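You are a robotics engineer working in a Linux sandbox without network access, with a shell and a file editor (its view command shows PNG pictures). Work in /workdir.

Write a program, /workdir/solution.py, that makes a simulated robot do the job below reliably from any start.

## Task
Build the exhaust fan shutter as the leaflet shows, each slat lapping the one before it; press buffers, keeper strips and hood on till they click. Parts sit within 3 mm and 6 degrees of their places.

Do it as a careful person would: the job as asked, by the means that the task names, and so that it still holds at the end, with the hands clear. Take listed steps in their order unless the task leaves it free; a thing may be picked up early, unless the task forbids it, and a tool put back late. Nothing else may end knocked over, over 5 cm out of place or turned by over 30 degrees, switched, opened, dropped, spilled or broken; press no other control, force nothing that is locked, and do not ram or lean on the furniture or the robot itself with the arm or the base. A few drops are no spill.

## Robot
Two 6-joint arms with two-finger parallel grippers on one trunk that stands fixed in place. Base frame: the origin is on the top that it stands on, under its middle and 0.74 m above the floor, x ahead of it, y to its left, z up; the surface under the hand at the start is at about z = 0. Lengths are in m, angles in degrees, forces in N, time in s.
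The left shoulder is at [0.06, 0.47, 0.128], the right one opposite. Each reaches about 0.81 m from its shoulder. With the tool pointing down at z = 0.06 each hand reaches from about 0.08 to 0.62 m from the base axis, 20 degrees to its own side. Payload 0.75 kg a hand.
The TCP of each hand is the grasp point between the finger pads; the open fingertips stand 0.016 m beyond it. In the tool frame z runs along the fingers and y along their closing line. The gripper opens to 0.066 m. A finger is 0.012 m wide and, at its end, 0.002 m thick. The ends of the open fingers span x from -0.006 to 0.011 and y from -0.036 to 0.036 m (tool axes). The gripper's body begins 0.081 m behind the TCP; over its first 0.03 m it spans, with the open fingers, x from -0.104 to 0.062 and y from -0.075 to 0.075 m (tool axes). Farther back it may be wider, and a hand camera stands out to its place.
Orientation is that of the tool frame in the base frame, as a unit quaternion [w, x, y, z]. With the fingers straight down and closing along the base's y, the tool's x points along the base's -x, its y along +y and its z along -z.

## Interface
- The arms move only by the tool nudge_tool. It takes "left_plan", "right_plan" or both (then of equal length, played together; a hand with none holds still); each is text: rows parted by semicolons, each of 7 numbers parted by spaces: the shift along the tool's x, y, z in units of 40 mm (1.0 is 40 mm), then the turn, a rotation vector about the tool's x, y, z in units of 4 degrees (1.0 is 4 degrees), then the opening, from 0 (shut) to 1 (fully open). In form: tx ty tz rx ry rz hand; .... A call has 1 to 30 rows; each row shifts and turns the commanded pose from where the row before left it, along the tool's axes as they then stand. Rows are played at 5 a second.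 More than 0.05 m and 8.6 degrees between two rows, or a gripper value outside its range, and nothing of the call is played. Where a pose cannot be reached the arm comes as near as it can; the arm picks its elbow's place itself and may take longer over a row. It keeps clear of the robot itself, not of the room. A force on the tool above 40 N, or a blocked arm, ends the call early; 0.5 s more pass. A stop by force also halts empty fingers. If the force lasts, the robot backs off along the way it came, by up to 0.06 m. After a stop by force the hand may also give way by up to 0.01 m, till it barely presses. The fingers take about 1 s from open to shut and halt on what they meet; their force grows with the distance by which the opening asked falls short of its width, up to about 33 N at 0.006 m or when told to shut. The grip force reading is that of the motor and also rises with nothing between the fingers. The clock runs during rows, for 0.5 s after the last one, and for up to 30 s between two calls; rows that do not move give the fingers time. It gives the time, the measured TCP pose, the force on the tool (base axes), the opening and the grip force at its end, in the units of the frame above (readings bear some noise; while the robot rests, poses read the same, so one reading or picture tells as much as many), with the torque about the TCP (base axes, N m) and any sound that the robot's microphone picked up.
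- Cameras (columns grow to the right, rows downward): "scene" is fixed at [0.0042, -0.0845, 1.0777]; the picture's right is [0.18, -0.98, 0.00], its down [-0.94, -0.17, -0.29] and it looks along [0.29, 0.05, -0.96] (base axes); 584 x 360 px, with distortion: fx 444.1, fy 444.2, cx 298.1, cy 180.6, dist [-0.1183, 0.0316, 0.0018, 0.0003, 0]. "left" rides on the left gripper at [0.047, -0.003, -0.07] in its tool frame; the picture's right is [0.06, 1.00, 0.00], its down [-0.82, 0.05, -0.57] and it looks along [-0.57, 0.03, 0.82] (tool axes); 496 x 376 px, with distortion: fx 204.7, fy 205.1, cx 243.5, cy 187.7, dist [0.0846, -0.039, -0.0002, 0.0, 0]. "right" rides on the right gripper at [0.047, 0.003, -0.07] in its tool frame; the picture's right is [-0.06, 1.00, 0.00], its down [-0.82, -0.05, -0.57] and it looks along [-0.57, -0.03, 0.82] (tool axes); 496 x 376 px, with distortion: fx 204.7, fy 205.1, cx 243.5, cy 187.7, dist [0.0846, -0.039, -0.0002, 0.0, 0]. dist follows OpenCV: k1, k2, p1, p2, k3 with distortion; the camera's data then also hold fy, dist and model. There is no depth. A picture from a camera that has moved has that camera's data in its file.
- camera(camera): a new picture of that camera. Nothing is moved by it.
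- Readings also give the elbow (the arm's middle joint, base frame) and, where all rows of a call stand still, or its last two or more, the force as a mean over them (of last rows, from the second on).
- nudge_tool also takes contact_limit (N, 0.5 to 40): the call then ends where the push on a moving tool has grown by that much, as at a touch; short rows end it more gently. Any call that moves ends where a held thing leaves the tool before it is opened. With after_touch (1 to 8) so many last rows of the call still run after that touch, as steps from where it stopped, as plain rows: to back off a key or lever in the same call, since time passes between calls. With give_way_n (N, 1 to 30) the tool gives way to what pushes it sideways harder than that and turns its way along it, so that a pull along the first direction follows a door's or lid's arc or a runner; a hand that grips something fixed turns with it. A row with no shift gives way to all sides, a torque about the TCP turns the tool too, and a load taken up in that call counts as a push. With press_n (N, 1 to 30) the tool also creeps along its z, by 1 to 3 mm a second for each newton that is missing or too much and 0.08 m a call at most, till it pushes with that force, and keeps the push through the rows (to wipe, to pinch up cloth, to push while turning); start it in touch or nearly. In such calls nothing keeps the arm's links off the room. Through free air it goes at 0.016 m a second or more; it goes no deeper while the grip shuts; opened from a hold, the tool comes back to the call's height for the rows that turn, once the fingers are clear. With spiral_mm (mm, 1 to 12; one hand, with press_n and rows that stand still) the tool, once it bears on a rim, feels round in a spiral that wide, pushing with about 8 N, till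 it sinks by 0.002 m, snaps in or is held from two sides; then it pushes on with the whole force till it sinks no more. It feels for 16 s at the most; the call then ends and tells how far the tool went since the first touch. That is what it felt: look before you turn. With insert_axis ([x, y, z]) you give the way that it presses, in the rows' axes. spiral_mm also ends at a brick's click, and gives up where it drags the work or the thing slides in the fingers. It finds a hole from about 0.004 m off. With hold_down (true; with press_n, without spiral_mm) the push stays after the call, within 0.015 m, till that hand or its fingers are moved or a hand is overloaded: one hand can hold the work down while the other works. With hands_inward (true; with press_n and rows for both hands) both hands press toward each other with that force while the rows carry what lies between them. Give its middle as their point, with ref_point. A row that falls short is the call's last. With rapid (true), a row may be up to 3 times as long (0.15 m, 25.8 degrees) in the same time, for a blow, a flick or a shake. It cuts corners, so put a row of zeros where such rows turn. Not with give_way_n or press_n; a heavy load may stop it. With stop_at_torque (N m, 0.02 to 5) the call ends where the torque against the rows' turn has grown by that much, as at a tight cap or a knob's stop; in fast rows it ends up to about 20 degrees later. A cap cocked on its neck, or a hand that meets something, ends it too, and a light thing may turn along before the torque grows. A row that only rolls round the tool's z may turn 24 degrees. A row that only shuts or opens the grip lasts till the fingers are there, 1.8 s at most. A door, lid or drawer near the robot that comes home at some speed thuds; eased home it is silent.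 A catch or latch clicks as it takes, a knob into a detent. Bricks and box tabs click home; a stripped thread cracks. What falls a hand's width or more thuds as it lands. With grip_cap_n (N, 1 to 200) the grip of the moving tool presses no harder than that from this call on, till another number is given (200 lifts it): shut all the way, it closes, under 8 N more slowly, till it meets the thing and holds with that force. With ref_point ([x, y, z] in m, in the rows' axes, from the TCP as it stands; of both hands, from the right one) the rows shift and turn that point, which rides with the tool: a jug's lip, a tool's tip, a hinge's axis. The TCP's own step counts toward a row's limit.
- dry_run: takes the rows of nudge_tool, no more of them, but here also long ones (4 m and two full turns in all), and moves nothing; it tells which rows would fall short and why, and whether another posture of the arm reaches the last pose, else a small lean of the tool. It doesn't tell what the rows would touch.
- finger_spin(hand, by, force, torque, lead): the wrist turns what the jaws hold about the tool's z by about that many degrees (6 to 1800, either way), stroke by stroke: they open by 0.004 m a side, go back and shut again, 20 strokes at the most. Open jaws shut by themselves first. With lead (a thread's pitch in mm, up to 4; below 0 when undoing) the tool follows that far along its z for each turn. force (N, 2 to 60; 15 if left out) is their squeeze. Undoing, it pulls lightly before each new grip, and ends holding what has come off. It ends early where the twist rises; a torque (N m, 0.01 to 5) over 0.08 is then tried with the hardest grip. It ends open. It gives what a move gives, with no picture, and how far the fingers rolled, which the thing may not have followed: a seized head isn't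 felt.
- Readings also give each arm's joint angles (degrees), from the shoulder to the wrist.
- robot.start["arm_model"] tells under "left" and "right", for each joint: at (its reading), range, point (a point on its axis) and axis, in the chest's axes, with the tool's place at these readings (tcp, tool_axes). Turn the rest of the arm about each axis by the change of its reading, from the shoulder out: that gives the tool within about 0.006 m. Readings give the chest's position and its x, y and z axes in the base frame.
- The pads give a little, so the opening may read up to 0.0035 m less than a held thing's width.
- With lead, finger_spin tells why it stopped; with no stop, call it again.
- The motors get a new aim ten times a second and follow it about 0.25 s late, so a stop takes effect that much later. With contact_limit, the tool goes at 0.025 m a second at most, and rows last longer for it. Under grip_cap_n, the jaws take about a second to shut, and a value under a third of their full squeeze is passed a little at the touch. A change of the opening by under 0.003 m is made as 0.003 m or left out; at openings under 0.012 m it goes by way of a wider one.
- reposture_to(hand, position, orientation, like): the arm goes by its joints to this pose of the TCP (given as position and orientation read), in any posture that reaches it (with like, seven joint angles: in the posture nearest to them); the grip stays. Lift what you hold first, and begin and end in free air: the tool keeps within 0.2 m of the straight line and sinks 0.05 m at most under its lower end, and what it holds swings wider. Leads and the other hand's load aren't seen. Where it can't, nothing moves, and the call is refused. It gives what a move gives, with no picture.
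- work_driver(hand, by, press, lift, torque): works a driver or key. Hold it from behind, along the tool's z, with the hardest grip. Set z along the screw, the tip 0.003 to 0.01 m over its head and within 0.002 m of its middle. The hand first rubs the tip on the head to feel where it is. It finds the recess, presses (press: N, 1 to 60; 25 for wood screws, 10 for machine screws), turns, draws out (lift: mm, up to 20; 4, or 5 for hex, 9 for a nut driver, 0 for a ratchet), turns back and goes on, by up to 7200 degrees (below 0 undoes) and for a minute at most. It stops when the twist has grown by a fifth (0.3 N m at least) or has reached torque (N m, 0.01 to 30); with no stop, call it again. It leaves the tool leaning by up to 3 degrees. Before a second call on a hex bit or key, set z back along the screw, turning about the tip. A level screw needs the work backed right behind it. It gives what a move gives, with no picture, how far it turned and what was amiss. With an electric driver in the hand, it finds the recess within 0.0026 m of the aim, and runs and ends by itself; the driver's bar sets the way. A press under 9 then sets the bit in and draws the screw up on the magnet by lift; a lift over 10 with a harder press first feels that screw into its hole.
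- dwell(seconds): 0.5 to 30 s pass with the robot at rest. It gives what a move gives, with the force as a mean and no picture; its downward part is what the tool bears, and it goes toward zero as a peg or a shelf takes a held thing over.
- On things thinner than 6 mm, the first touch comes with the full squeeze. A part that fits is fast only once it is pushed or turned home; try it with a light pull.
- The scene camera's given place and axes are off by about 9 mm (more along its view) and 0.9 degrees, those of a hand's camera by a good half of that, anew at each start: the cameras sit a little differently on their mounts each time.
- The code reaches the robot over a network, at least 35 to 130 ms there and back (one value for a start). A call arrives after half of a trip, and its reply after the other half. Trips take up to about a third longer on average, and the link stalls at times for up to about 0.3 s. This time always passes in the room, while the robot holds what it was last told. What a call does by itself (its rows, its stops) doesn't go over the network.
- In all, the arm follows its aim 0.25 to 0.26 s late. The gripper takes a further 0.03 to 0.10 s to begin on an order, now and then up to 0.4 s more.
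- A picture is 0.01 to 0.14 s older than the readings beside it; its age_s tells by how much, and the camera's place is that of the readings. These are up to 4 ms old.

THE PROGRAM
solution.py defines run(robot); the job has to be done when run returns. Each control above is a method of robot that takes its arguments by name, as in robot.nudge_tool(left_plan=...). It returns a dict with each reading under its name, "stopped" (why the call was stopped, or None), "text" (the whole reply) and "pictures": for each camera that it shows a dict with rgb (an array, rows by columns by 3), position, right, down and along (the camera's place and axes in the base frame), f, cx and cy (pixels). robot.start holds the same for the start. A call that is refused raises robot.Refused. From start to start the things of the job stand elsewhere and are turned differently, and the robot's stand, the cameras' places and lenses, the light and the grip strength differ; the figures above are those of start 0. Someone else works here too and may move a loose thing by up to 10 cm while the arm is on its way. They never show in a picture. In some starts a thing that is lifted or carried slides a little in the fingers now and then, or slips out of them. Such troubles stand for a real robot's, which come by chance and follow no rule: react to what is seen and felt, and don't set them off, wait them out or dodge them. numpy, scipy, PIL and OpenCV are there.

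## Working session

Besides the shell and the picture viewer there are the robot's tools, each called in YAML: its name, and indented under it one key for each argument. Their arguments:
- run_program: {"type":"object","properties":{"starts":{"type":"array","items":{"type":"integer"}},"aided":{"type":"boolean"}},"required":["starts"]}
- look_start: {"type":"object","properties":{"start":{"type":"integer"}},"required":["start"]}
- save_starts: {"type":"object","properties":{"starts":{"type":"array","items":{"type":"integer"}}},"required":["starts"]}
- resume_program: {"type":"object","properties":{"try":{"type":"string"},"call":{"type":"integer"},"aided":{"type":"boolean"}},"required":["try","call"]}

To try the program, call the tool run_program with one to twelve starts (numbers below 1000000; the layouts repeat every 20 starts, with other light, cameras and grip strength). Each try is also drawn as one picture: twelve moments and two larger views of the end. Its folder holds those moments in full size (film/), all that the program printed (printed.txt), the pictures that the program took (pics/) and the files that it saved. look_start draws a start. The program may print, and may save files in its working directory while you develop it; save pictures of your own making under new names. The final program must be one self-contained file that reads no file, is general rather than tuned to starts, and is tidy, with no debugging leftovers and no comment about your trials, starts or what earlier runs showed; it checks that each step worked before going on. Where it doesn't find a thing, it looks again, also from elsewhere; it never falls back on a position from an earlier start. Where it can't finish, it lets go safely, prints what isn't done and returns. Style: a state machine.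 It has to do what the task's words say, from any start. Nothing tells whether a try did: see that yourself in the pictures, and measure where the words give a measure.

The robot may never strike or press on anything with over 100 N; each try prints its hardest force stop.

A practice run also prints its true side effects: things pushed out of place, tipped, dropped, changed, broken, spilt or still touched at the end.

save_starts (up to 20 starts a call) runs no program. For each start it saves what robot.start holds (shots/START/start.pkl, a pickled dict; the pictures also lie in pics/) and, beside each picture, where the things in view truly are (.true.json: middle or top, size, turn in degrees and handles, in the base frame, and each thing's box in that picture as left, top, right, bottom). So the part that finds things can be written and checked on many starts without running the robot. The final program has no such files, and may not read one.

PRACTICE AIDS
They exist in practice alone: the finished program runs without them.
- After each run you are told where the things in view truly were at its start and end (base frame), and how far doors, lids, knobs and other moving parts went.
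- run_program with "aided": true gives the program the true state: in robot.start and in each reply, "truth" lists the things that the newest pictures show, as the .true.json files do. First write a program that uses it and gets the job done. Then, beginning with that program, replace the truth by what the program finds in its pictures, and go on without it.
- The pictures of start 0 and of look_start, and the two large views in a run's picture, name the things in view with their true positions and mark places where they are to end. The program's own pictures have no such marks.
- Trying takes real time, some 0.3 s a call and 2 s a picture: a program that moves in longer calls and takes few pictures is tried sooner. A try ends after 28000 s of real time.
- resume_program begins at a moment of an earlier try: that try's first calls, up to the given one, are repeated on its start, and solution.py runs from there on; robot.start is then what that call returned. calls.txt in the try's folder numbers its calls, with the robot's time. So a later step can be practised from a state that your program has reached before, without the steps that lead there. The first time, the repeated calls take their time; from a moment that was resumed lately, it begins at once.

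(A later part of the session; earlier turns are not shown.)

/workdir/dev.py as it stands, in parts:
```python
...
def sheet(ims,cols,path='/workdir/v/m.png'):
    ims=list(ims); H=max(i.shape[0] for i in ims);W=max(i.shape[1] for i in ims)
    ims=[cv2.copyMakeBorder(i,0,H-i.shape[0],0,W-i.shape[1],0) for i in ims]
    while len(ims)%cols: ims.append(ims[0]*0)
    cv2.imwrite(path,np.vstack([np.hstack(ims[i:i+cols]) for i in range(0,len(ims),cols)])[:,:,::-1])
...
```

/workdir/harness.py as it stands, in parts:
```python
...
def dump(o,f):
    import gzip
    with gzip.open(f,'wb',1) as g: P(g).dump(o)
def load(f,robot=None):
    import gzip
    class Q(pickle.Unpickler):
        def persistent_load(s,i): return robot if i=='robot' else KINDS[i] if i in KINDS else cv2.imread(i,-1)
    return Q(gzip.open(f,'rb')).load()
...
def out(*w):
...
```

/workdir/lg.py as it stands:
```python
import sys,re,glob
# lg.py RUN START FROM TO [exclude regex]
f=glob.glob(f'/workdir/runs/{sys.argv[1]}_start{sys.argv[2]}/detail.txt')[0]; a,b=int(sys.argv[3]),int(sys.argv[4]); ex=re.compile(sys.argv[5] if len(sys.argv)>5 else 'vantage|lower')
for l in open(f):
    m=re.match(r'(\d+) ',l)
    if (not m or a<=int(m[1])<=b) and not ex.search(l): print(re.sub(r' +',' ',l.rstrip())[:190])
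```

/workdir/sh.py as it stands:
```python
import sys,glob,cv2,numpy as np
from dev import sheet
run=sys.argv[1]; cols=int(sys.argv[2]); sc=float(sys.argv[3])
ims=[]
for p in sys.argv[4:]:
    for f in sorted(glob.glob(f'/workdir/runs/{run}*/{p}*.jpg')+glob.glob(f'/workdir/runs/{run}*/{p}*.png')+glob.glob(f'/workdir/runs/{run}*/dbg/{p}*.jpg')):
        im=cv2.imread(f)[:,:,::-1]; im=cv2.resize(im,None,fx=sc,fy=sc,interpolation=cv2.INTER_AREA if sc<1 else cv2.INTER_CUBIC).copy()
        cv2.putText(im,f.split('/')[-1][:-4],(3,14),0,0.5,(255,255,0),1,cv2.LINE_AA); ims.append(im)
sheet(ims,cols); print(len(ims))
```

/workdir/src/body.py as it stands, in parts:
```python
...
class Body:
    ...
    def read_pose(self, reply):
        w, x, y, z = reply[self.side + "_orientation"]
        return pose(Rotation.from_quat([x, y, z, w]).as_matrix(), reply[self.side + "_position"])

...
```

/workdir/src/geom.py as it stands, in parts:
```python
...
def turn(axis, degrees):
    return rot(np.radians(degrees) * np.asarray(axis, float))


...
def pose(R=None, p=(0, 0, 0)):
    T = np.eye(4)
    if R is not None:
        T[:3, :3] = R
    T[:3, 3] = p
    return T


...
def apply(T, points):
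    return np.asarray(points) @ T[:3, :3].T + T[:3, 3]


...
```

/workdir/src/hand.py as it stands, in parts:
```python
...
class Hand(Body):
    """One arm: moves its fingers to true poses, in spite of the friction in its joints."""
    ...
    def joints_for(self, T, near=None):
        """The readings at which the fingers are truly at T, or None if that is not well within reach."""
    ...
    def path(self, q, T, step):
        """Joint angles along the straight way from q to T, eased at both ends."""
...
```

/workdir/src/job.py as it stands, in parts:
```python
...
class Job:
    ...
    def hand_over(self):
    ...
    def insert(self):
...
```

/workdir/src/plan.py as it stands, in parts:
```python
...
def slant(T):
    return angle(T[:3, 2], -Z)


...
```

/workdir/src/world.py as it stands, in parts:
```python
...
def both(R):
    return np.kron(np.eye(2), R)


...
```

View /workdir/v/m.png

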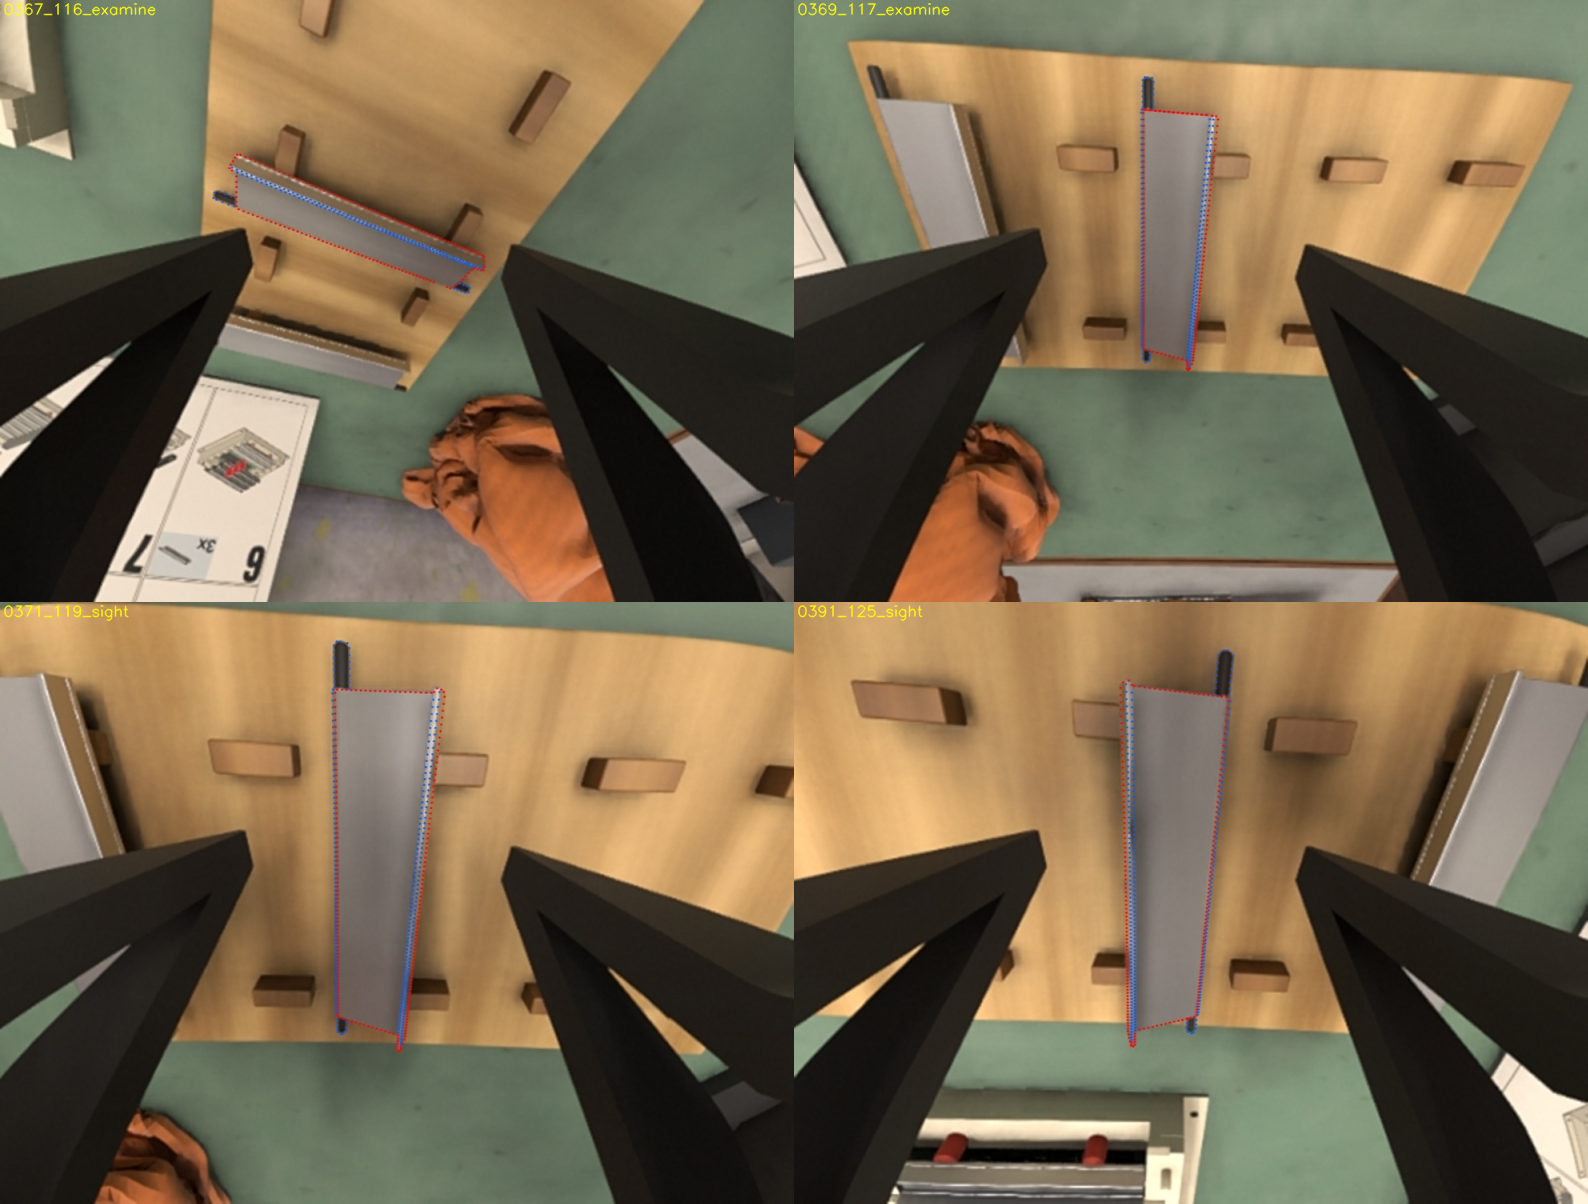

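```bash
cd /workdir; for f in runs/0*/detail.txt; do n=$(grep -c 'PRINT.*left the tool' $f); s=$(grep -c 'STATE route' $f); echo "$f carries=$s slips=$n $(grep 'PRINT.*left the tool' $f | sed -E 's/^([0-9]+) PRINT ([^:]*):.*row ([0-9]+).*/[\1 \2 row\3]/' | tr '\n' ' ')"; done | grep -v 'carries=0' | awk '{print}' | cut -c1-170 | grep -v 'slips=0'; echo; grep -c 'STATE route' runs/02[3-6]*/detail.txt | tr '\n' ' ' | sed 's/runs\///g; s/\/detail.txt//g'; echo; python lg.py 026 12 520 640 'lower|STATE (route|recover)' | cut -c1-170 | head -70
```

```text
runs/024_start18/detail.txt carries=2 slips=1 [135 hood, set_down row2] 
runs/025_start3/detail.txt carries=6 slips=1 [112 hood, pick row6] 
runs/026_start12/detail.txt carries=12 slips=1 [565 hood, hand_over row27] 
runs/026_start17/detail.txt carries=14 slips=2 [233 slat, insert row11] [363 slat, pick row7] 
runs/026_start18/detail.txt carries=13 slips=1 [522 keeper strip, insert row8] 

023_start0:5 024_start0:2 024_start10:1 024_start12:1 024_start14:6 024_start18:2 024_start3:2 025_start0:8 025_start10:1 025_start12:3 025_start14:7 025_start17:3 025_start18:4 025_start3:6 026_start0:4 026_start10:7 026_start12:12 026_start14:13 026_start17:14 026_start18:13 026_start4:18 
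520 press 20 [ 1.3 2.8 11.6] [354.43 3.95 51.52]
521 press 28 [ 1.1 0.5 18.3] [354.48 3.99 51.52]
522 press 36 [-3.2 -3.9 20.9] [354.45 3.95 51.18]
523 press 44 [-1.4 -2.9 25.4] [354.49 4.02 51.12]
524 ! None heard: snap
524 press 52 [ 3.1 4. 35.1] [354.43 4.55 50.49]
527 STATE check keeper strip 9 t=835.7 real=1426
527 vantage right 4.14 (0, 15, 27, 0, np.float64(0.22))
529 sight frame W0.94 m0.93 w0.87 c1.00 s0.2 n222 [-0.2 0. -0.1 -0. 0. -0.1]
529 seated W0.92 m0.95 w0.93 c0.87 s0.6 n125 [ 0.2 -0.1 0.4 -0.4 0.1 -0.1]
529 check [[-0.0, -0.0, -0.0], [-0.0, -0.0, -0.0]] 0 True
529 STATE next_part keeper strip 10 t=838.0 real=1430
529 STATE find hood 10 t=838.0 real=1430
529 leads [(0.7, [0.662, 0.329]), (0.63, [0.662, -0.301]), (0.63, [0.494, -0.247]), (0.6, [0.494, -0.124]), (0.58, [0.131, 0.428])]
530 vantage left 4.64 (-20, 15, 18, 0, np.float64(0.22))
532 examine hood 0.397 90 [46. 40. 37. 40. 43. 47. 42. 36.] W0.47 m0.41 w0.22 c0.92 s2.9 n133
532 vantage left 4.48 (0, 0, 18, 20, np.float64(0.22))
535 examine hood 0.394 90 [41. 38. 43. 43. 35. 35. 38. 38.] W0.41 m0.30 w0.14 c1.00 s2.7 n198
536 vantage right 4.64 (20, 15, 18, 0, np.float64(0.22))
538 examine hood 0.391 90 [39. 36. 37. 42. 39. 43. 40. 36.] W0.43 m0.37 w0.16 c0.89 s2.4 n132
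538 vantage right 4.74 (0, -15, 27, 20, np.float64(0.16))
539 ! stopped in row 21 (right hand): the force on the tool passed its limit at 59 N (the readings are from after the stop); the commanded pose is now the measured one st
539 PRINT hood, find: the right arm was stopped: stopped in row 21 (right hand): the force on the tool passed its limit at 59 N (the readings are from after the stop); th
541 STATE find hood 10 t=875.6 real=1468
541 leads [(0.63, [0.494, -0.247]), (0.6, [0.494, -0.124]), (0.58, [0.131, 0.428]), (0.56, [0.494, 0.17]), (0.49, [0.239, 0.638])]
541 vantage right 4 (0, 0, 18, 0, np.float64(0.28))
544 examine hood 0.62 144 [74. 60. 95. 92. 70. 87. 67. 76.] W0.95 m0.98 w0.97 c1.00 s3.6 n113
544 vantage right 3.14 (0, 0, 18, 0, np.float64(0.22))
547 examine hood 0.706 144 [54. 55. 95. 94. 88. 88. 79. 77.] W0.95 m0.97 w0.95 c1.00 s3.0 n147
547 vantage right 2.71 (0, 0, 27, 0, np.float64(0.19))
549 examine hood 0.689 144 [43. 42. 72. 86. 50. 67. 56. 50.] W0.86 m0.90 w0.77 c0.95 s2.9 n158
549 vantage right 2.79 (20, 0, 27, 0, np.float64(0.16))
552 examine hood 0.622 144 [39. 41. 71. 90. 55. 58. 57. 57.] W0.90 m0.94 w0.85 c0.94 s3.1 n147
552 sight hood W0.94 m0.94 w0.91 c1.00 s1.9 n113 [-0.3 0.7 2.9 1.3 0.4 -0.2]
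552 sight hood W0.91 m0.94 w0.85 c0.94 s1.2 n147 [ 0.1 -0. 0.2 0.3 0.7 0.1]
552 sight hood W0.89 m0.90 w0.80 c0.98 s1.1 n158 [ 0.7 -0.2 -0.6 -0.4 0.1 -0.2]
552 check [[-311.3, 223.4, -24.8], [-148.1, 171.0, -25.1]] 83.3 False
552 STATE pick hood 10 t=912.5 real=1515
552 pick right 9.98 1 0.046 -10 0 0.013
554 sight hood W0.90 m0.93 w0.80 c0.95 s0.9 n150 [-0.5 -0. -0.4 -0.3 0.4 -0. ]
562 grip 35.2 37
564 held W0.85 m0.87 w0.65 c1.00 s0.4 n159 [ 0.4 0.7 -2.1 -6.5 4.7 -0.5]
564 route inf 8.52
564 STATE hand_over hood 10 t=927.5 real=1538
564 meeting 1.03 (array([[-0.98, 0.14, 0.16, 0.25], [ 0. , -0.75, 0.66, -0.16], [ 0.22, 0.64, 0.74, 0.13], [ 0. , 0. , 0. , 1. ]]), array([[-0.98, 0. , -0.17, -0.03], [ 0
565 ! stopped in row 27 (right hand): the held thing left the tool; the commanded pose is now the measured one stopped in row 27 (right hand): the held thing left the too
565 PRINT hood, hand_over: the right arm was stopped: stopped in row 27 (right hand): the held thing left the tool; the commanded pose is now the measured one
567 STATE find hood 10 t=937.3 real=1556
567 leads [(0.6, [0.494, -0.124]), (0.58, [0.131, 0.428]), (0.56, [0.494, 0.17]), (0.49, [0.239, 0.638]), (0.46, [0.368, 0.629])]
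567 vantage right 3.64 (20, 0, 18, 0, np.float64(0.22))
569 examine hood 0.631 12 [49. 45. 67. 91. 55. 90. 65. 63.] W0.91 m0.92 w0.85 c1.00 s1.7 n151
569 vantage right 2.71 (0, 0, 27, 0, np.float64(0.19))
571 examine hood 0.683 12 [56. 61. 75. 94. 67. 92. 74. 69.] W0.94 m0.93 w0.91 c1.00 s1.4 n171
571 sight hood W0.91 m0.91 w0.86 c1.00 s2.0 n154 [-0.7 -0.4 2.5 -1.3 0.8 -0.1]
571 check [[47.2, 71.9, -17.4], [49.0, 54.7, -22.1]] 103 False
571 STATE pick hood 10 t=947.6 real=1579
571 pick right 12.1 1 0.046 10 12 0.013
573 sight hood W0.97 m0.98 w0.95 c1.00 s1.6 n154 [ 0.3 -0. 0.5 -1.1 0.3 0.1]
578 PRINT hood, pick: something is in the fingers' way
580 STATE find hood 10 t=960.3 real=1604
580 leads [(0.6, [0.494, -0.124]), (0.58, [0.134, 0.431]), (0.56, [0.494, 0.17]), (0.49, [0.239, 0.638]), (0.46, [0.368, 0.629])]
580 vantage right 4.02 (20, 0, 18, 0, np.float64(0.22))
582 examine hood 0.603 6 [82. 66. 89. 98. 61. 98. 69. 64.] W0.98 m0.99 w0.99 c1.00 s2.1 n151
582 vantage right 2.75 (0, 0, 27, 0, np.float64(0.19))
584 examine hood 0.693 6 [71. 56. 75. 93. 69. 93. 75. 70.] W0.93 m0.95 w0.88 c0.98 s2.1 n162
584 sight hood W0.94 m0.95 w0.89 c0.98 s0.3 n171 [ 0.1 0.1 -0.2 -0.2 -0.1 0. ]
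584 check [[47.0, 72.1, -15.3], [48.8, 55.0, -21.2]] 105 False
584 STATE pick hood 10 t=969.6 real=1621
584 pick right 13.2 -1 0.034 10 0 0.007
586 sight hood W0.95 m0.96 w0.90 c0.98 s0.7 n214 [ 0.3 -0. -0.2 -0.3 -0. -0.1]
```

```bash
cd /workdir; python - <<'E'
from harness import *
from dev import sheet
job,_=load('runs/026_start12/ck/0529_find.pkl')
sc=job.scene
def show(sc):
    im=np.dstack([sc.board,sc.mat,sc.paper]); im=(im*255).astype(np.uint8).copy()
    for j,x in enumerate(sc.leaflet_foot):
        i=int((x-TABLE[0,0])/CELL)
        if i<im.shape[0]: im[i,j]=255
    return cv2.resize(im[::-1,::-1],None,fx=1.5,fy=1.5)
a=show(sc); print(sc.leaflet_foot[::20].round(3), len(job.views))
cv2.imwrite('v/a.png',a[:,:,::-1])
sheet([v.rgb for v in job.views],3)
import pickle
m=pickle.load(open('runs/026_start12/moves.pkl','rb'))
for n,k,o in m:
    if n in (537,539): print(n,o['right_position'],o['right_orientation'],o['right_wrist_force'],o['right_joint angles'],o['right_elbow'],o['left_position'],o['left_elbow'],o['text'][-300:])
E
ls runs/026_start12/film | head -20; ls start0/pics
```

```text
[0.14 0.14 9.   9.   9.   9.   9.   9.   9.   0.49 0.49 0.49 0.49 0.49 0.49 0.49 0.49 0.49 9.   9.   9.   9.   9.   9.   9.   9.  ] 10
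537 [0.6031, -0.3194, 0.1396] [0.15, -0.167, 0.974, 0.043] [-4.9, -1.2, -1.0] [14.3, 30.7, 0.0, 64.4, 3.7, 67.4, -6.1] [0.2579, -0.42, 0.3561] [0.2366, 0.3419, 0.1701] [-0.002, 0.517, 0.4241] : 0.0659
right_grasp_force: 0.1
right_joint angles: [14.3, 30.7, 0.0, 64.4, 3.7, 67.4, -6.1]
right_elbow: [0.2579, -0.42, 0.3561]
right joints allow a turn about the tool's z of: [180.0, -170.0]
chest position: [-0.0002, 0.0001, 0.1279]
chest axes: [[1.0, 0.0, 0.0], [0.0, 1.0, 0.0], [0.0, 0.0, 1.0]]
539 [0.6511, -0.2827, 0.1145] [0.037, 0.506, 0.835, 0.214] [-1.9, -0.5, 0.7] [12.9, 43.5, 0.0, 48.3, 15.6, 68.2, 72.1] [0.3029, -0.414, 0.305] [0.2361, 0.3422, 0.1698] [-0.002, 0.517, 0.4241] ion: [-0.0001, 0.0001, 0.1279]
chest axes: [[1.0, 0.0002, 0.0], [-0.0002, 1.0, 0.0], [0.0, 0.0, 1.0]]
stops so far: 1, the hardest at 59 N
stopped in row 21 (right hand): the force on the tool passed its limit at 59 N (the readings are from after the stop); the commanded pose is now the measured one
00_0s.png
01_41s.png
02_74s.png
03_120s.png
04_184s.png
05_261s.png
06_331s.png
07_457s.png
08_637s.png
09_831s.png
10_922s.png
11_1038s.png
000_left.json
000_left.png
000_right.json
000_right.png
000_scene.json
000_scene.png
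```

View /workdir/v/m.png

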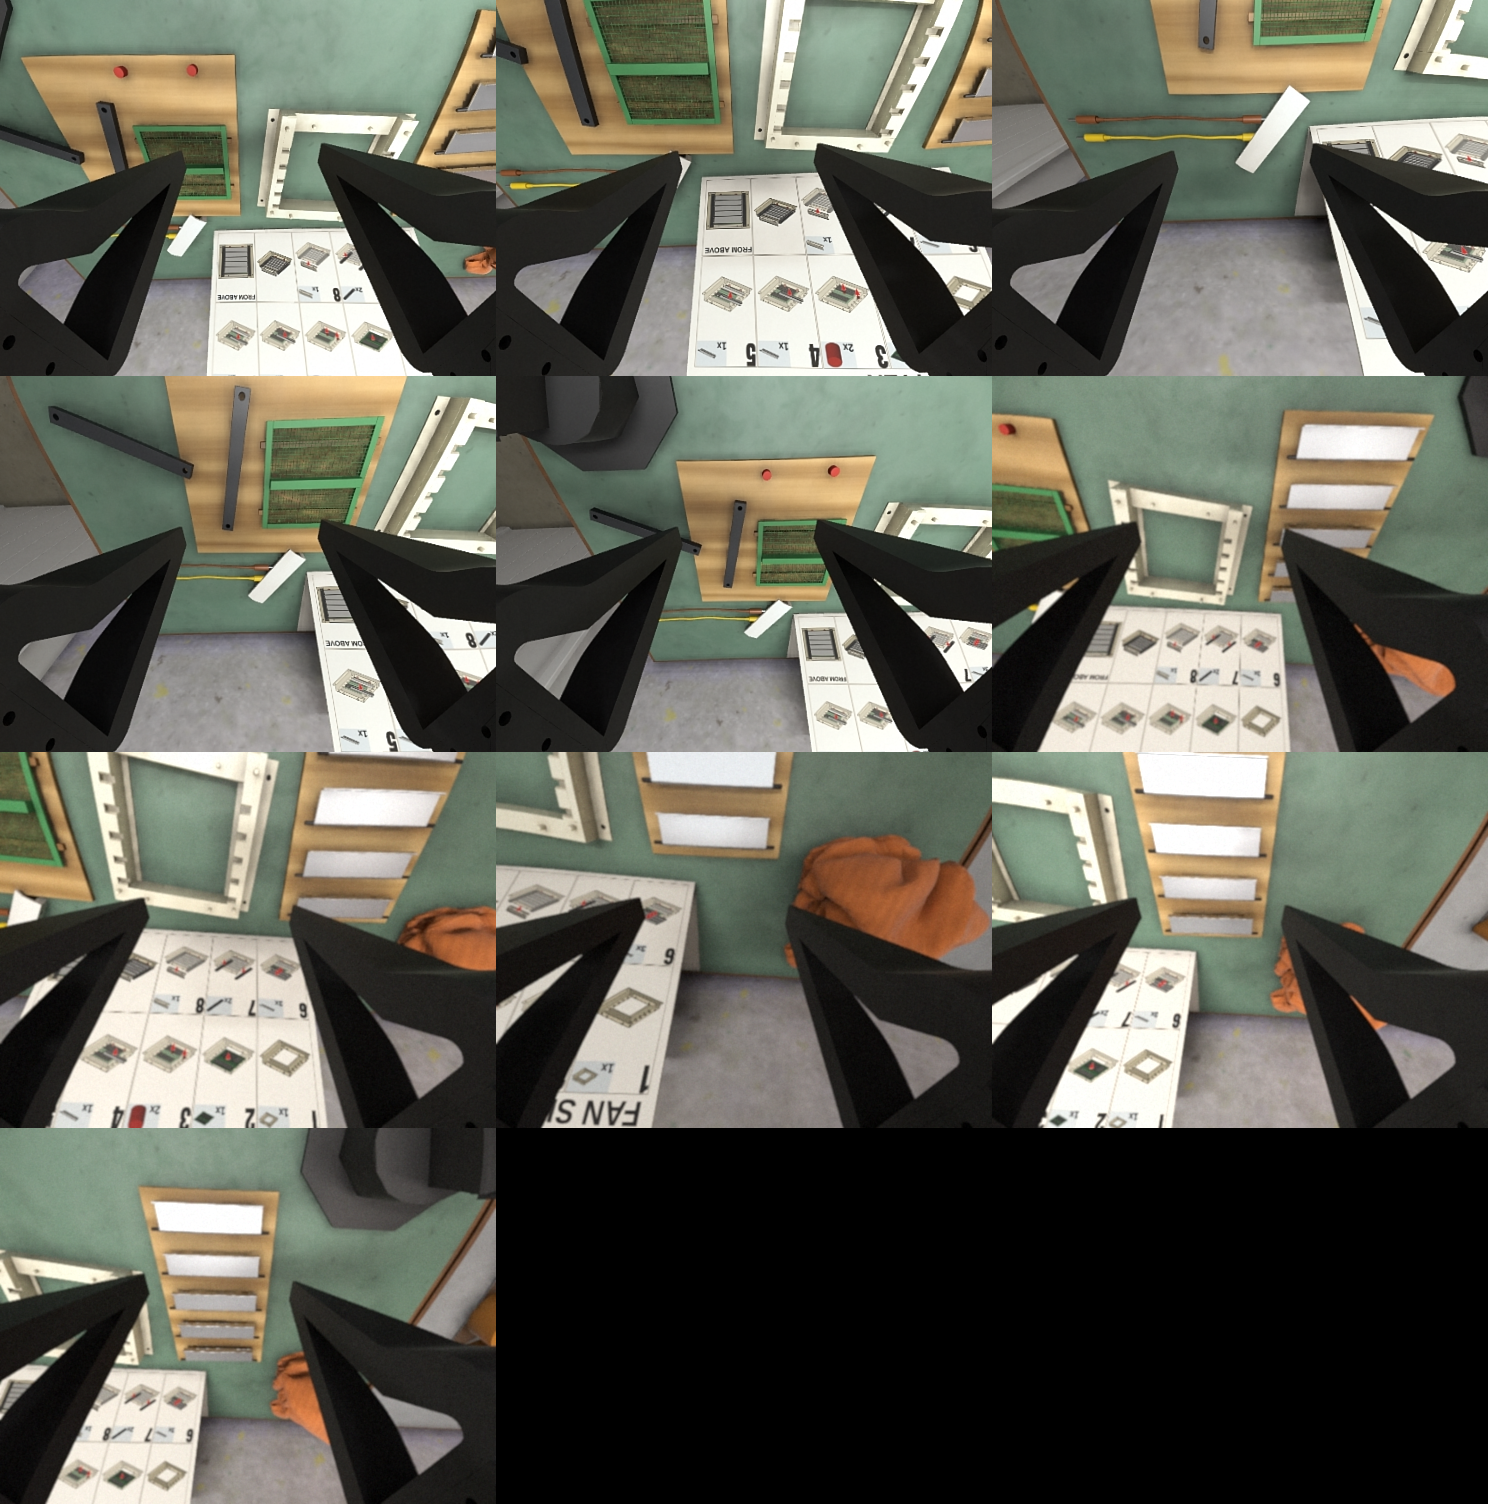

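View /workdir/v/a.png

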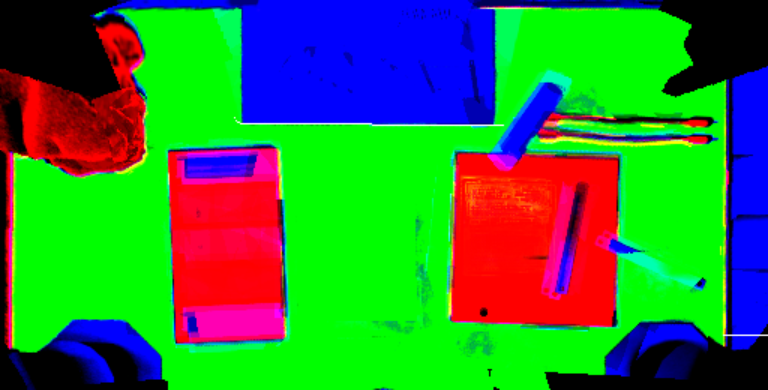

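```bash
cd /workdir; for s in 0 4 10 12 14 17 18; do echo "start $s slid: $(grep -c ' slid ' runs/026_start$s/detail.txt) at $(grep ' slid ' runs/026_start$s/detail.txt | cut -d' ' -f1 | tr '\n' ' ')"; done; for f in runs/025_start*/detail.txt runs/026_start17/detail.txt runs/024_start*/detail.txt; do echo "== $f"; awk '/STATE find hood/{p=1} /STATE next_part hood/{print; p=0} p' $f | grep -E 'PRINT|  pick |grip|held|slid|STATE (hand_over|insert|set_down|next)|check' | sed -E 's/ +/ /g' | cut -c1-110 | awk '/STATE insert/{print; q=1} /PRINT|STATE next/{q=0} !q' | head -14; done
```

```text
start 0 slid: 0 at 
start 4 slid: 3 at 158 468 491 
start 10 slid: 0 at 
start 12 slid: 0 at 
start 14 slid: 1 at 450 
start 17 slid: 1 at 460 
start 18 slid: 2 at 213 769 
== runs/025_start0/detail.txt
95 check [[-225.9, 350.4, -13.9], [-127.6, 260.7, -13.2]] 105 False
95 pick right 9.23 1 0.046 0 0 0.013 sunk 0
107 grip 36 37.5
109 held W0.86 m0.89 w0.68 c0.99 s0.9 n179 [ -1.5 -1.2 5.9 2.7 -15.4 -0.4]
109 STATE hand_over hood 0 t=225.5 real=365
111 held W0.85 m0.84 w0.73 c1.00 s0.4 n179 [ 0.2 0.3 -0.1 0.1 -0.1 -0.2]
120 grip 17.2 18
124 held W0.89 m0.91 w0.84 c0.91 s1.1 n273 [-0.6 1.1 1.7 -0.2 0.3 0. ]
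124 STATE insert hood 0 t=254.4 real=424
155 STATE next_part hood 1 t=290.8 real=503
== runs/025_start10/detail.txt
164 check [[-262.2, 188.9, -10.7], [-176.6, 278.8, -10.8]] 126 False
164 pick right 11.5 1 0.046 -10 12 0.013 sunk 0
174 PRINT hood, pick: something is in the fingers' way
180 check [[-261.8, 189.2, -10.7], [-176.2, 279.1, -10.8]] 126 False
180 pick right 11.6 -1 0.046 -10 -12 0.013 sunk 0
191 PRINT hood, pick: something is in the fingers' way
== runs/025_start12/detail.txt
102 check [[-221.3, 195.7, -28.6], [-205.0, 247.4, -27.1]] 73.5 False
102 pick right 9.23 -1 0.046 0 0 0.013 sunk 0.00369
115 grip 34 37.6
117 held W0.70 m0.70 w0.51 c0.90 s0.9 n211 [-1.5 -0.8 -3.6 11.7 -7.5 0.8]
117 STATE hand_over hood 0 t=251.8 real=420
119 held W0.75 m0.74 w0.51 c1.00 s0.6 n170 [ 0.1 -0.1 0.5 -0.1 -0.2 -0.3]
127 grip 22.2 18
127 PRINT hood, hand_over: the fingers did not close on it as they should
132 STATE hand_over hood 0 t=280.6 real=479
134 held W0.70 m0.72 w0.50 c0.91 s1.7 n208 [-0.5 1. 0. 1.8 0.3 -1. ]
143 grip 20.7 18
147 held W0.47 m0.44 w0.08 c0.97 s2.0 n280 [ 1.7 -2.2 -1.1 -1.1 2.5 -3. ]
147 slid W0.57 m0.59 w0.13 c0.99 s0.4 n302 [ 6.6 -5. -4.9 -2.7 -7.6 4.2]
147 PRINT hood, hand_over: it does not sit in the fingers as it should
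== runs/025_start14/detail.txt
170 check [[-207.3, 219.8, -24.0], [-117.2, 129.8, -25.0]] 1.03 False
170 pick right 2.56 1 0.014 0 0 0.013 sunk 0
184 grip 17 18.1
186 held W0.82 m0.88 w0.73 c0.79 s0.8 n333 [-0.2 0.9 -0.4 1.4 0.2 -0. ]
186 STATE insert hood 0 t=407.7 real=639
210 STATE next_part hood 1 t=439.9 real=704
== runs/025_start17/detail.txt
122 check [[-290.5, 208.2, -22.6], [-186.8, 119.4, -16.8]] 86.6 False
122 pick right 9.24 -1 0.046 0 0 0.013 sunk 0
134 grip 35 36.6
136 held W0.95 m0.95 w0.90 c1.00 s0.4 n166 [ 0.7 0.1 -1.4 -0.4 3. 0.6]
136 STATE hand_over hood 0 t=294.0 real=448
139 held W0.93 m0.94 w0.86 c1.00 s0.4 n166 [-0. -0.1 0.2 -0.5 -0. -0.1]
145 grip 16.8 18
150 held W0.73 m0.78 w0.54 c0.84 s1.3 n291 [-0.6 2.1 1.5 0.1 0.3 0.6]
150 STATE insert hood 0 t=329.6 real=518
159 PRINT hood, insert: the frame is not where it was
161 STATE set_down hood 0 t=347.8 real=552
188 check [[-429.5, 42.0, 4.5], [-250.1, 40.1, -5.3]] 102 False
188 pick right 32.1 -1 0.046 -28 -12 0.013 sunk 0
190 PRINT hood, pick: it is not where it was
== runs/025_start18/detail.txt
95 check [[-380.0, 132.8, -25.6], [-200.0, 135.9, -26.0]] 79.8 False
95 pick right 12.8 -1 0.046 -28 12 0.013 sunk 0.00106
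105 grip 35.6 36.6
107 held W0.89 m0.92 w0.86 c0.94 s3.0 n150 [-0.4 3.6 2.2 6.2 0.4 4.1]
107 STATE hand_over hood 0 t=225.8 real=351
110 held W0.93 m0.93 w0.85 c1.00 s0.3 n150 [ 0. 0.3 0. 0. 0. -0.2]
116 grip 16.8 18
121 held W0.75 m0.78 w0.60 c0.84 s1.4 n291 [-0.5 2.3 1.1 0.6 0.4 0.7]
121 STATE insert hood 0 t=258.6 real=416
175 PRINT hood, release: the left arm was stopped: stopped in row 6 (left hand): the force on the tool passed 
178 STATE check hood 0 t=329.5 real=558
180 check [[0.1, -0.2, 0.0], [0.1, -0.0, 1.3]] 1.03 False
192 STATE check hood 0 t=353.8 real=597
194 check [[0.0, 0.0, 0.0], [0.0, 0.0, 0.0]] 0 True
== runs/025_start3/detail.txt
97 check [[-266.5, 164.9, -9.7], [-266.5, 167.5, -9.8]] 111 False
97 pick right 11 1 0.046 -20 0 0.013 sunk 0
111 grip 36.1 37.3
112 ! stopped in row 6 (right hand): the held thing left the tool; the commanded pose is now the measured one 
112 PRINT hood, pick: the right arm was stopped: stopped in row 6 (right hand): the held thing left the tool; 
119 check [[-275.0, 164.5, -11.4], [-272.6, 144.8, -17.7]] 108 False
119 pick right 11.9 1 0.046 -10 0 0.013 sunk 0
137 grip 36.1 37.4
139 held W0.94 m0.95 w0.87 c1.00 s1.0 n177 [ 0.1 1. 1.1 -0.7 -0.2 0.9]
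139 STATE hand_over hood 0 t=266.4 real=442
141 held W0.91 m0.92 w0.85 c0.97 s0.6 n177 [ 0.2 0.5 -0. -0.1 -0.1 0.1]
147 grip 16.9 18
151 held W0.90 m0.91 w0.88 c0.88 s0.3 n308 [ 0.1 0.2 0.3 -0.1 -0.7 -0.6]
151 STATE insert hood 0 t=290.1 real=490
== runs/026_start17/detail.txt
622 check [[-344.3, -248.9, -7.6], [-250.6, -338.8, -7.3]] 102 False
622 pick left 54.1 -1 0.046 -10 -12 0.013
624 PRINT hood, pick: it is not where it was
651 check [[-297.0, 202.2, -22.9], [-191.9, 113.7, -17.0]] 86.7 False
651 pick right 9.25 -1 0.046 0 0 0.013
663 grip 35.2 36.6
665 held W0.93 m0.93 w0.88 c0.99 s0.2 n167 [ 0.3 0.4 -1.5 -1. 4.1 0.3]
665 STATE hand_over hood 10 t=1096.1 real=1884
669 held W0.86 m0.92 w0.83 c0.94 s4.0 n163 [ 0.1 1.7 -1.7 -2.8 -2.5 -2.9]
674 grip 17 18
679 held W0.73 m0.78 w0.51 c0.84 s0.8 n290 [ 0.4 1.1 1.1 -0.2 -0.1 0.8]
679 STATE insert hood 10 t=1134.2 real=1964
703 STATE next_part hood 11 t=1168.6 real=2053
== runs/024_start0/detail.txt
94 pick left 12.6 -1 0.046 -10 0.013 sunk 0
102 PRINT hood, pick: something is in the fingers' way
109 pick left 12.5 -1 0.046 20 0.013 sunk 2.36e-05
121 grip 35.6 36.1
123 held W0.87 m0.87 w0.78 c0.94 s0.6 n152 [ 0.7 -0.4 0.2 -0.3 0.7 0.7]
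123 STATE hand_over hood 0 t=258.4 real=393
125 held W0.80 m0.86 w0.62 c0.92 s2.4 n149 [-0.7 1.2 1.5 0.3 1.7 -0.7]
129 PRINT hood, hand_over: the other hand does not see it
131 STATE set_down hood 0 t=278.1 real=425
149 pick left 9.23 1 0.046 0 0.013 sunk 0.0143
157 PRINT hood, pick: something is in the fingers' way
== runs/024_start10/detail.txt
95 pick right 14.2 -1 0.046 0 0.013 sunk 0
105 PRINT hood, pick: something is in the fingers' way
112 pick right 14.2 1 0.046 0 0.013 sunk 0
126 PRINT hood, pick: something is in the fingers' way
133 pick right 15.5 -1 0.046 -20 0.013 sunk 0
143 PRINT hood, pick: something is in the fingers' way
== runs/024_start12/detail.txt
102 pick left 10.7 -1 0.046 10 0.013 sunk 0
110 PRINT hood, pick: something is in the fingers' way
117 pick left 10.9 -1 0.046 -10 0.013 sunk 0
125 PRINT hood, pick: something is in the fingers' way
132 pick left 11.8 1 0.046 -10 0.013 sunk 0
140 PRINT hood, pick: something is in the fingers' way
== runs/024_start14/detail.txt
92 pick right 1.63 -1 0.024 0 0.013 sunk 0
112 grip 17 18.2
114 held W0.90 m0.92 w0.78 c0.97 s0.6 n285 [-0.3 0.1 0.9 0.2 -0.5 -0.3]
114 STATE insert hood 0 t=219.2 real=342
128 PRINT hood, insert: the right arm was stopped: stopped in row 2 (right hand): the force on the tool passed
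130 STATE set_down hood 0 t=248.9 real=395
145 pick right 0 -1 0.024 0 0.013 sunk 0
159 grip 17 18.1
161 held W0.87 m0.91 w0.74 c0.93 s0.4 n282 [ 0.4 0.2 -0.3 0.5 -0.1 -0.4]
161 STATE insert hood 0 t=303.0 real=485
202 STATE next_part hood 0 t=352.2 real=583
== runs/024_start18/detail.txt
105 pick left 11.6 -1 0.046 10 0.013 sunk 0
116 grip 34.7 36.7
118 held W0.78 m0.82 w0.58 c0.92 s0.9 n190 [-0.3 -0.5 -1.4 0.1 2.2 0. ]
118 STATE hand_over hood 0 t=227.4 real=329
120 held W0.72 m0.76 w0.57 c0.80 s0.6 n194 [-0.2 -0.2 -0.4 -0.5 -0.1 0.1]
130 grip 6.3 18
130 PRINT hood, hand_over: the fingers did not close on it as they should
132 STATE set_down hood 0 t=254.7 real=372
135 ! stopped in row 2 (left hand): the held thing left the tool; the commanded pose is now the measured one t
135 PRINT hood, set_down: the left arm was stopped: stopped in row 2 (left hand): the held thing left the tool
145 PRINT hood, find: the left arm was stopped: stopped in row 5 (left hand): the arm was blocked; the command
== runs/024_start3/detail.txt
100 pick left 9.38 1 0.046 0 0.013 sunk 0.00332
111 PRINT hood, pick: something is in the fingers' way
118 pick left 11.6 1 0.046 20 0.013 sunk 0.00597
133 grip 35.9 36.4
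135 held W0.74 m0.81 w0.60 c0.74 s0.6 n141 [ 0.4 0.3 -0.7 0.8 3.6 -0.5]
135 STATE hand_over hood 0 t=261.6 real=388
138 held W0.77 m0.79 w0.76 c0.81 s2.9 n145 [ 0.2 -0.7 -1.6 2.4 -2.1 1.3]
141 PRINT hood, hand_over: the other hand does not see it
143 STATE set_down hood 0 t=282.3 real=422
161 pick left 9.23 1 0.046 0 0.013 sunk 0.0156
167 PRINT hood, pick: something is in the fingers' way
```

```bash
cd /workdir; python - <<'E'
from harness import *
import glob
for f in sorted(glob.glob('runs/02[456]_start*/ck/*hand_over.pkl')):
    try: job,_=load(f)
    except Exception as e: print(f,e); continue
    H=job.held; sec=apply(H,HOOD.handles[0].section)
    # section at the fingers
    ax=H[:3,0]; sec=sec+ax*((0.004-sec[:,0])/ax[0])[:,None]
    print(f[5:],'slant %.0f'%slant(H),'depth of base edges',(16-sec[:2,2]*1e3).round(1),'lip tip',(16-sec[3:5,2]*1e3).round(1),'y',(sec[[0,1,3,4],1]*1e3).round(1),'w',job.hand.width, 'axis',ax.round(2))
E
python sh.py 026_start12 2 0.8 0554 0564 0573 0586
```

```text
024_start0/ck/0123_hand_over.pkl slant 89 depth of base edges [-7.4 11.8] lip tip [4.2 0.8] y [ 17.5  17.9 -18.3 -18.3] w 0.0356 axis [-0.94  0.01 -0.34]
024_start18/ck/0118_hand_over.pkl slant 88 depth of base edges [-6.4 11.9] lip tip [5.6 2.4] y [ 16.8  17.5 -18.8 -18.9] w 0.0347 axis [-0.98  0.   -0.18]
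024_start3/ck/0135_hand_over.pkl slant 86 depth of base edges [-8. 11.] lip tip [5.4 2. ] y [-17.  -18.2  18.2  18.4] w 0.0359 axis [0.94 0.01 0.33]
025_start0/ck/0109_hand_over.pkl slant 106 depth of base edges [ 4.6 21.9] lip tip [4.8 1.7] y [-18.7 -13.8  18.8  17.9] w 0.036 axis [1.   0.   0.01]
025_start12/ck/0117_hand_over.pkl slant 76 depth of base edges [-2.1 15.3] lip tip [16.7 13.7] y [ 13.7  18.  -18.7 -19.5] w 0.034 axis [-1.    0.01 -0.  ]
025_start12/ck/0132_hand_over.pkl slant 76 depth of base edges [-1.4 16. ] lip tip [17.4 14.3] y [ 13.6  17.9 -18.8 -19.6] w 0.034 axis [-1.    0.01  0.  ]
025_start17/ck/0136_hand_over.pkl slant 87 depth of base edges [-1.8 16.2] lip tip [10.6  7.4] y [ 17.4  18.3 -18.  -18.2] w 0.035 axis [-1.    0.01  0.06]
025_start18/ck/0107_hand_over.pkl slant 97 depth of base edges [-4.7 15.4] lip tip [ 2.5 -1. ] y [ 19.   16.4 -18.3 -17.8] w 0.0356 axis [-0.89  0.07  0.45]
025_start3/ck/0139_hand_over.pkl slant 109 depth of base edges [ 4.8 22.4] lip tip [ 2.3 -0.8] y [-18.5 -12.5  18.9  17.8] w 0.0361 axis [ 0.96 -0.01 -0.27]
026_start12/ck/0564_hand_over.pkl slant 82 depth of base edges [-2.9 15.1] lip tip [12.6  9.4] y [-16.1 -18.6  18.1  18.5] w 0.0352 axis [ 0.99  0.01 -0.16]
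026_start17/ck/0665_hand_over.pkl slant 86 depth of base edges [-3.7 14.3] lip tip [9.4 6.2] y [ 17.   18.4 -18.1 -18.3] w 0.0352 axis [-1.    0.    0.04]
4
```

View /workdir/v/m.png

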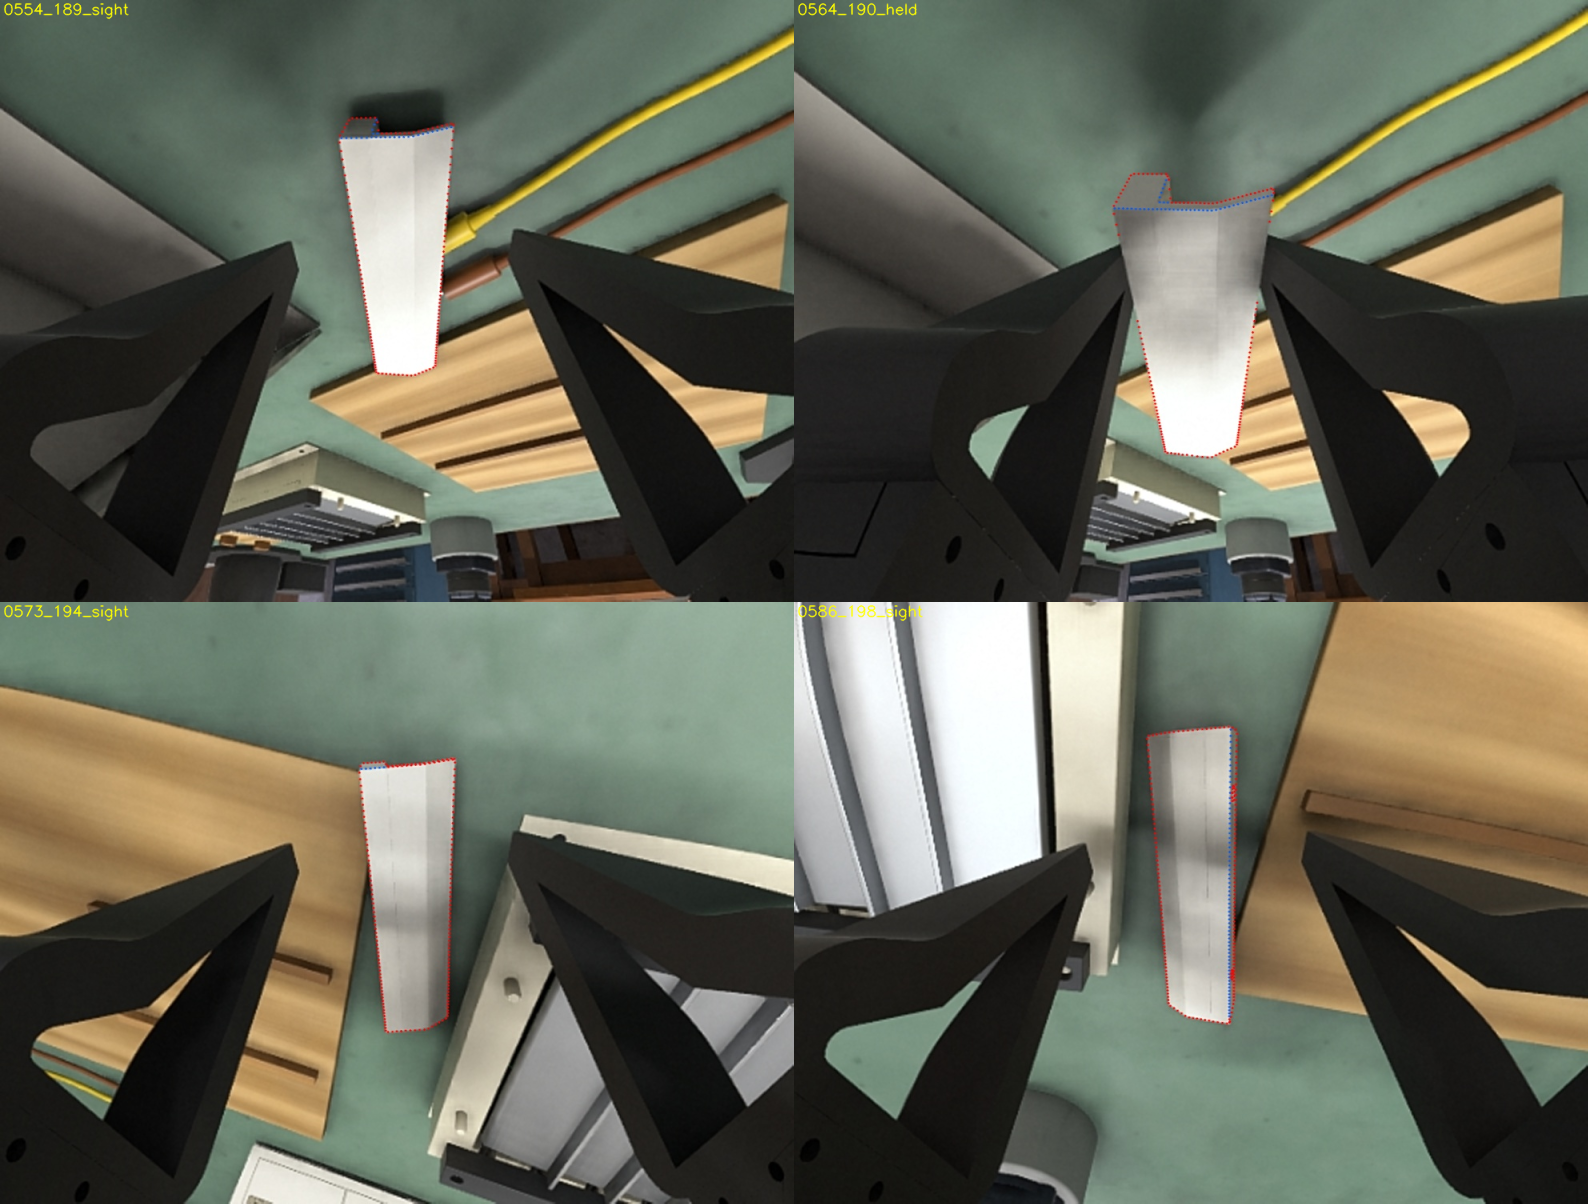

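```bash
cd /workdir; cp -r src old/src_026; cat > solution.py <<'E'
import sys; sys.path.insert(0,'/workdir')
from harness import *
import re
def run(robot):
    h=Hand(robot,'right'); rng=np.random.default_rng(0); out=[]
    T0=h.read_pose(robot.start)
    for k in range(260):
        centre=h.shoulder*(1,1,0) if k<200 else np.zeros(3)
        a=rng.uniform(-10,70) if k<200 else rng.uniform(-70,-10)
        d=turn(Z,a)@X
        R=turn(Z,rng.uniform(0,360))@DOWN@turn(Y,rng.uniform(-35,35)*rng.integers(0,2))@turn(X,rng.uniform(-20,20)*rng.integers(0,2))
        z=rng.choice([0.025,0.05,0.09,0.14,0.2])
        P=[pose(R,centre+d*r+z*Z) for r in 0.3-0.008*np.arange(30)]
        if h.joints_for(P[0]) is None: continue
        rows=[];aim=T0
        for T in P:
            l=both(aim[:3,:3].T)@gap(T,aim); rows.append(np.r_[l[:3]/0.04,np.degrees(l[3:])/4,1]); aim=T
        try: r=robot.dry_run(right_plan='; '.join(' '.join('%.5f'%v for v in row) for row in rows))
        except robot.Refused as e: print(e); continue
        out.append((P,r['text']))
        if len(out)<5: print(r['text'][:600])
    pickle.dump(out,open('dry.pkl','wb'))
E
python lg.py 026 0 95 400 'lower|sight|held|examine|leads' | grep -A2 -B2 'meet' | cut -c1-200 | head -40;  python lg.py 026 10 95 200 'lower|vantage' | grep -B8 -m2 PRINT
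```

```text
105 held W0.83 m0.87 w0.80 c0.79 s0.5 n321 [ 0.4 0.2 0.7 -0.1 -0.1 -0.5]
105 STATE route insect screen 0 t=226.0 real=345
105 route 0.225 12.1
105 STATE insert insect screen 0 t=226.0 real=345
108 held W0.80 m0.85 w0.63 c0.86 s0.3 n322 [ 0.2 -0. 0.1 -0.2 0.1 0.3]
108 sight frame W0.81 m0.83 w0.58 c1.00 s0.5 n23 [ 0.3 -0.1 -0.1 -0.1 0. -0.1]
108 sight frame W0.82 m0.84 w0.60 c1.00 s0.4 n23 [ 0. -0. -0.2 -0.1 -0. -0.2]
108 sight frame W0.82 m0.84 w0.61 c1.00 s0.4 n23 [ 0. -0. -0.2 -0.1 -0. -0.2]
108 PRINT insect screen, insert: the frame is not where it was
108 STATE recover insect screen 0 t=234.9 real=359
110 STATE route insect screen 0 t=239.8 real=367
110 route 0.197 12.1
110 STATE insert insect screen 0 t=239.8 real=367
112 held W0.81 m0.86 w0.65 c0.86 s0.0 n319 [ 0. -0. 0. 0.1 -0. 0. ]
112 sight frame W0.88 m0.89 w0.73 c1.00 s0.5 n23 [ 0.5 0.1 -0. -0. 0. -0.1]
112 sight frame W0.88 m0.89 w0.74 c1.00 s0.1 n23 [ 0.3 0.1 0. -0. 0. -0.2]
112 sight frame W0.88 m0.89 w0.73 c1.00 s0.1 n23 [ 0.4 0.1 0. -0. 0. -0.2]
112 PRINT insect screen, insert: the frame is not where it was
```

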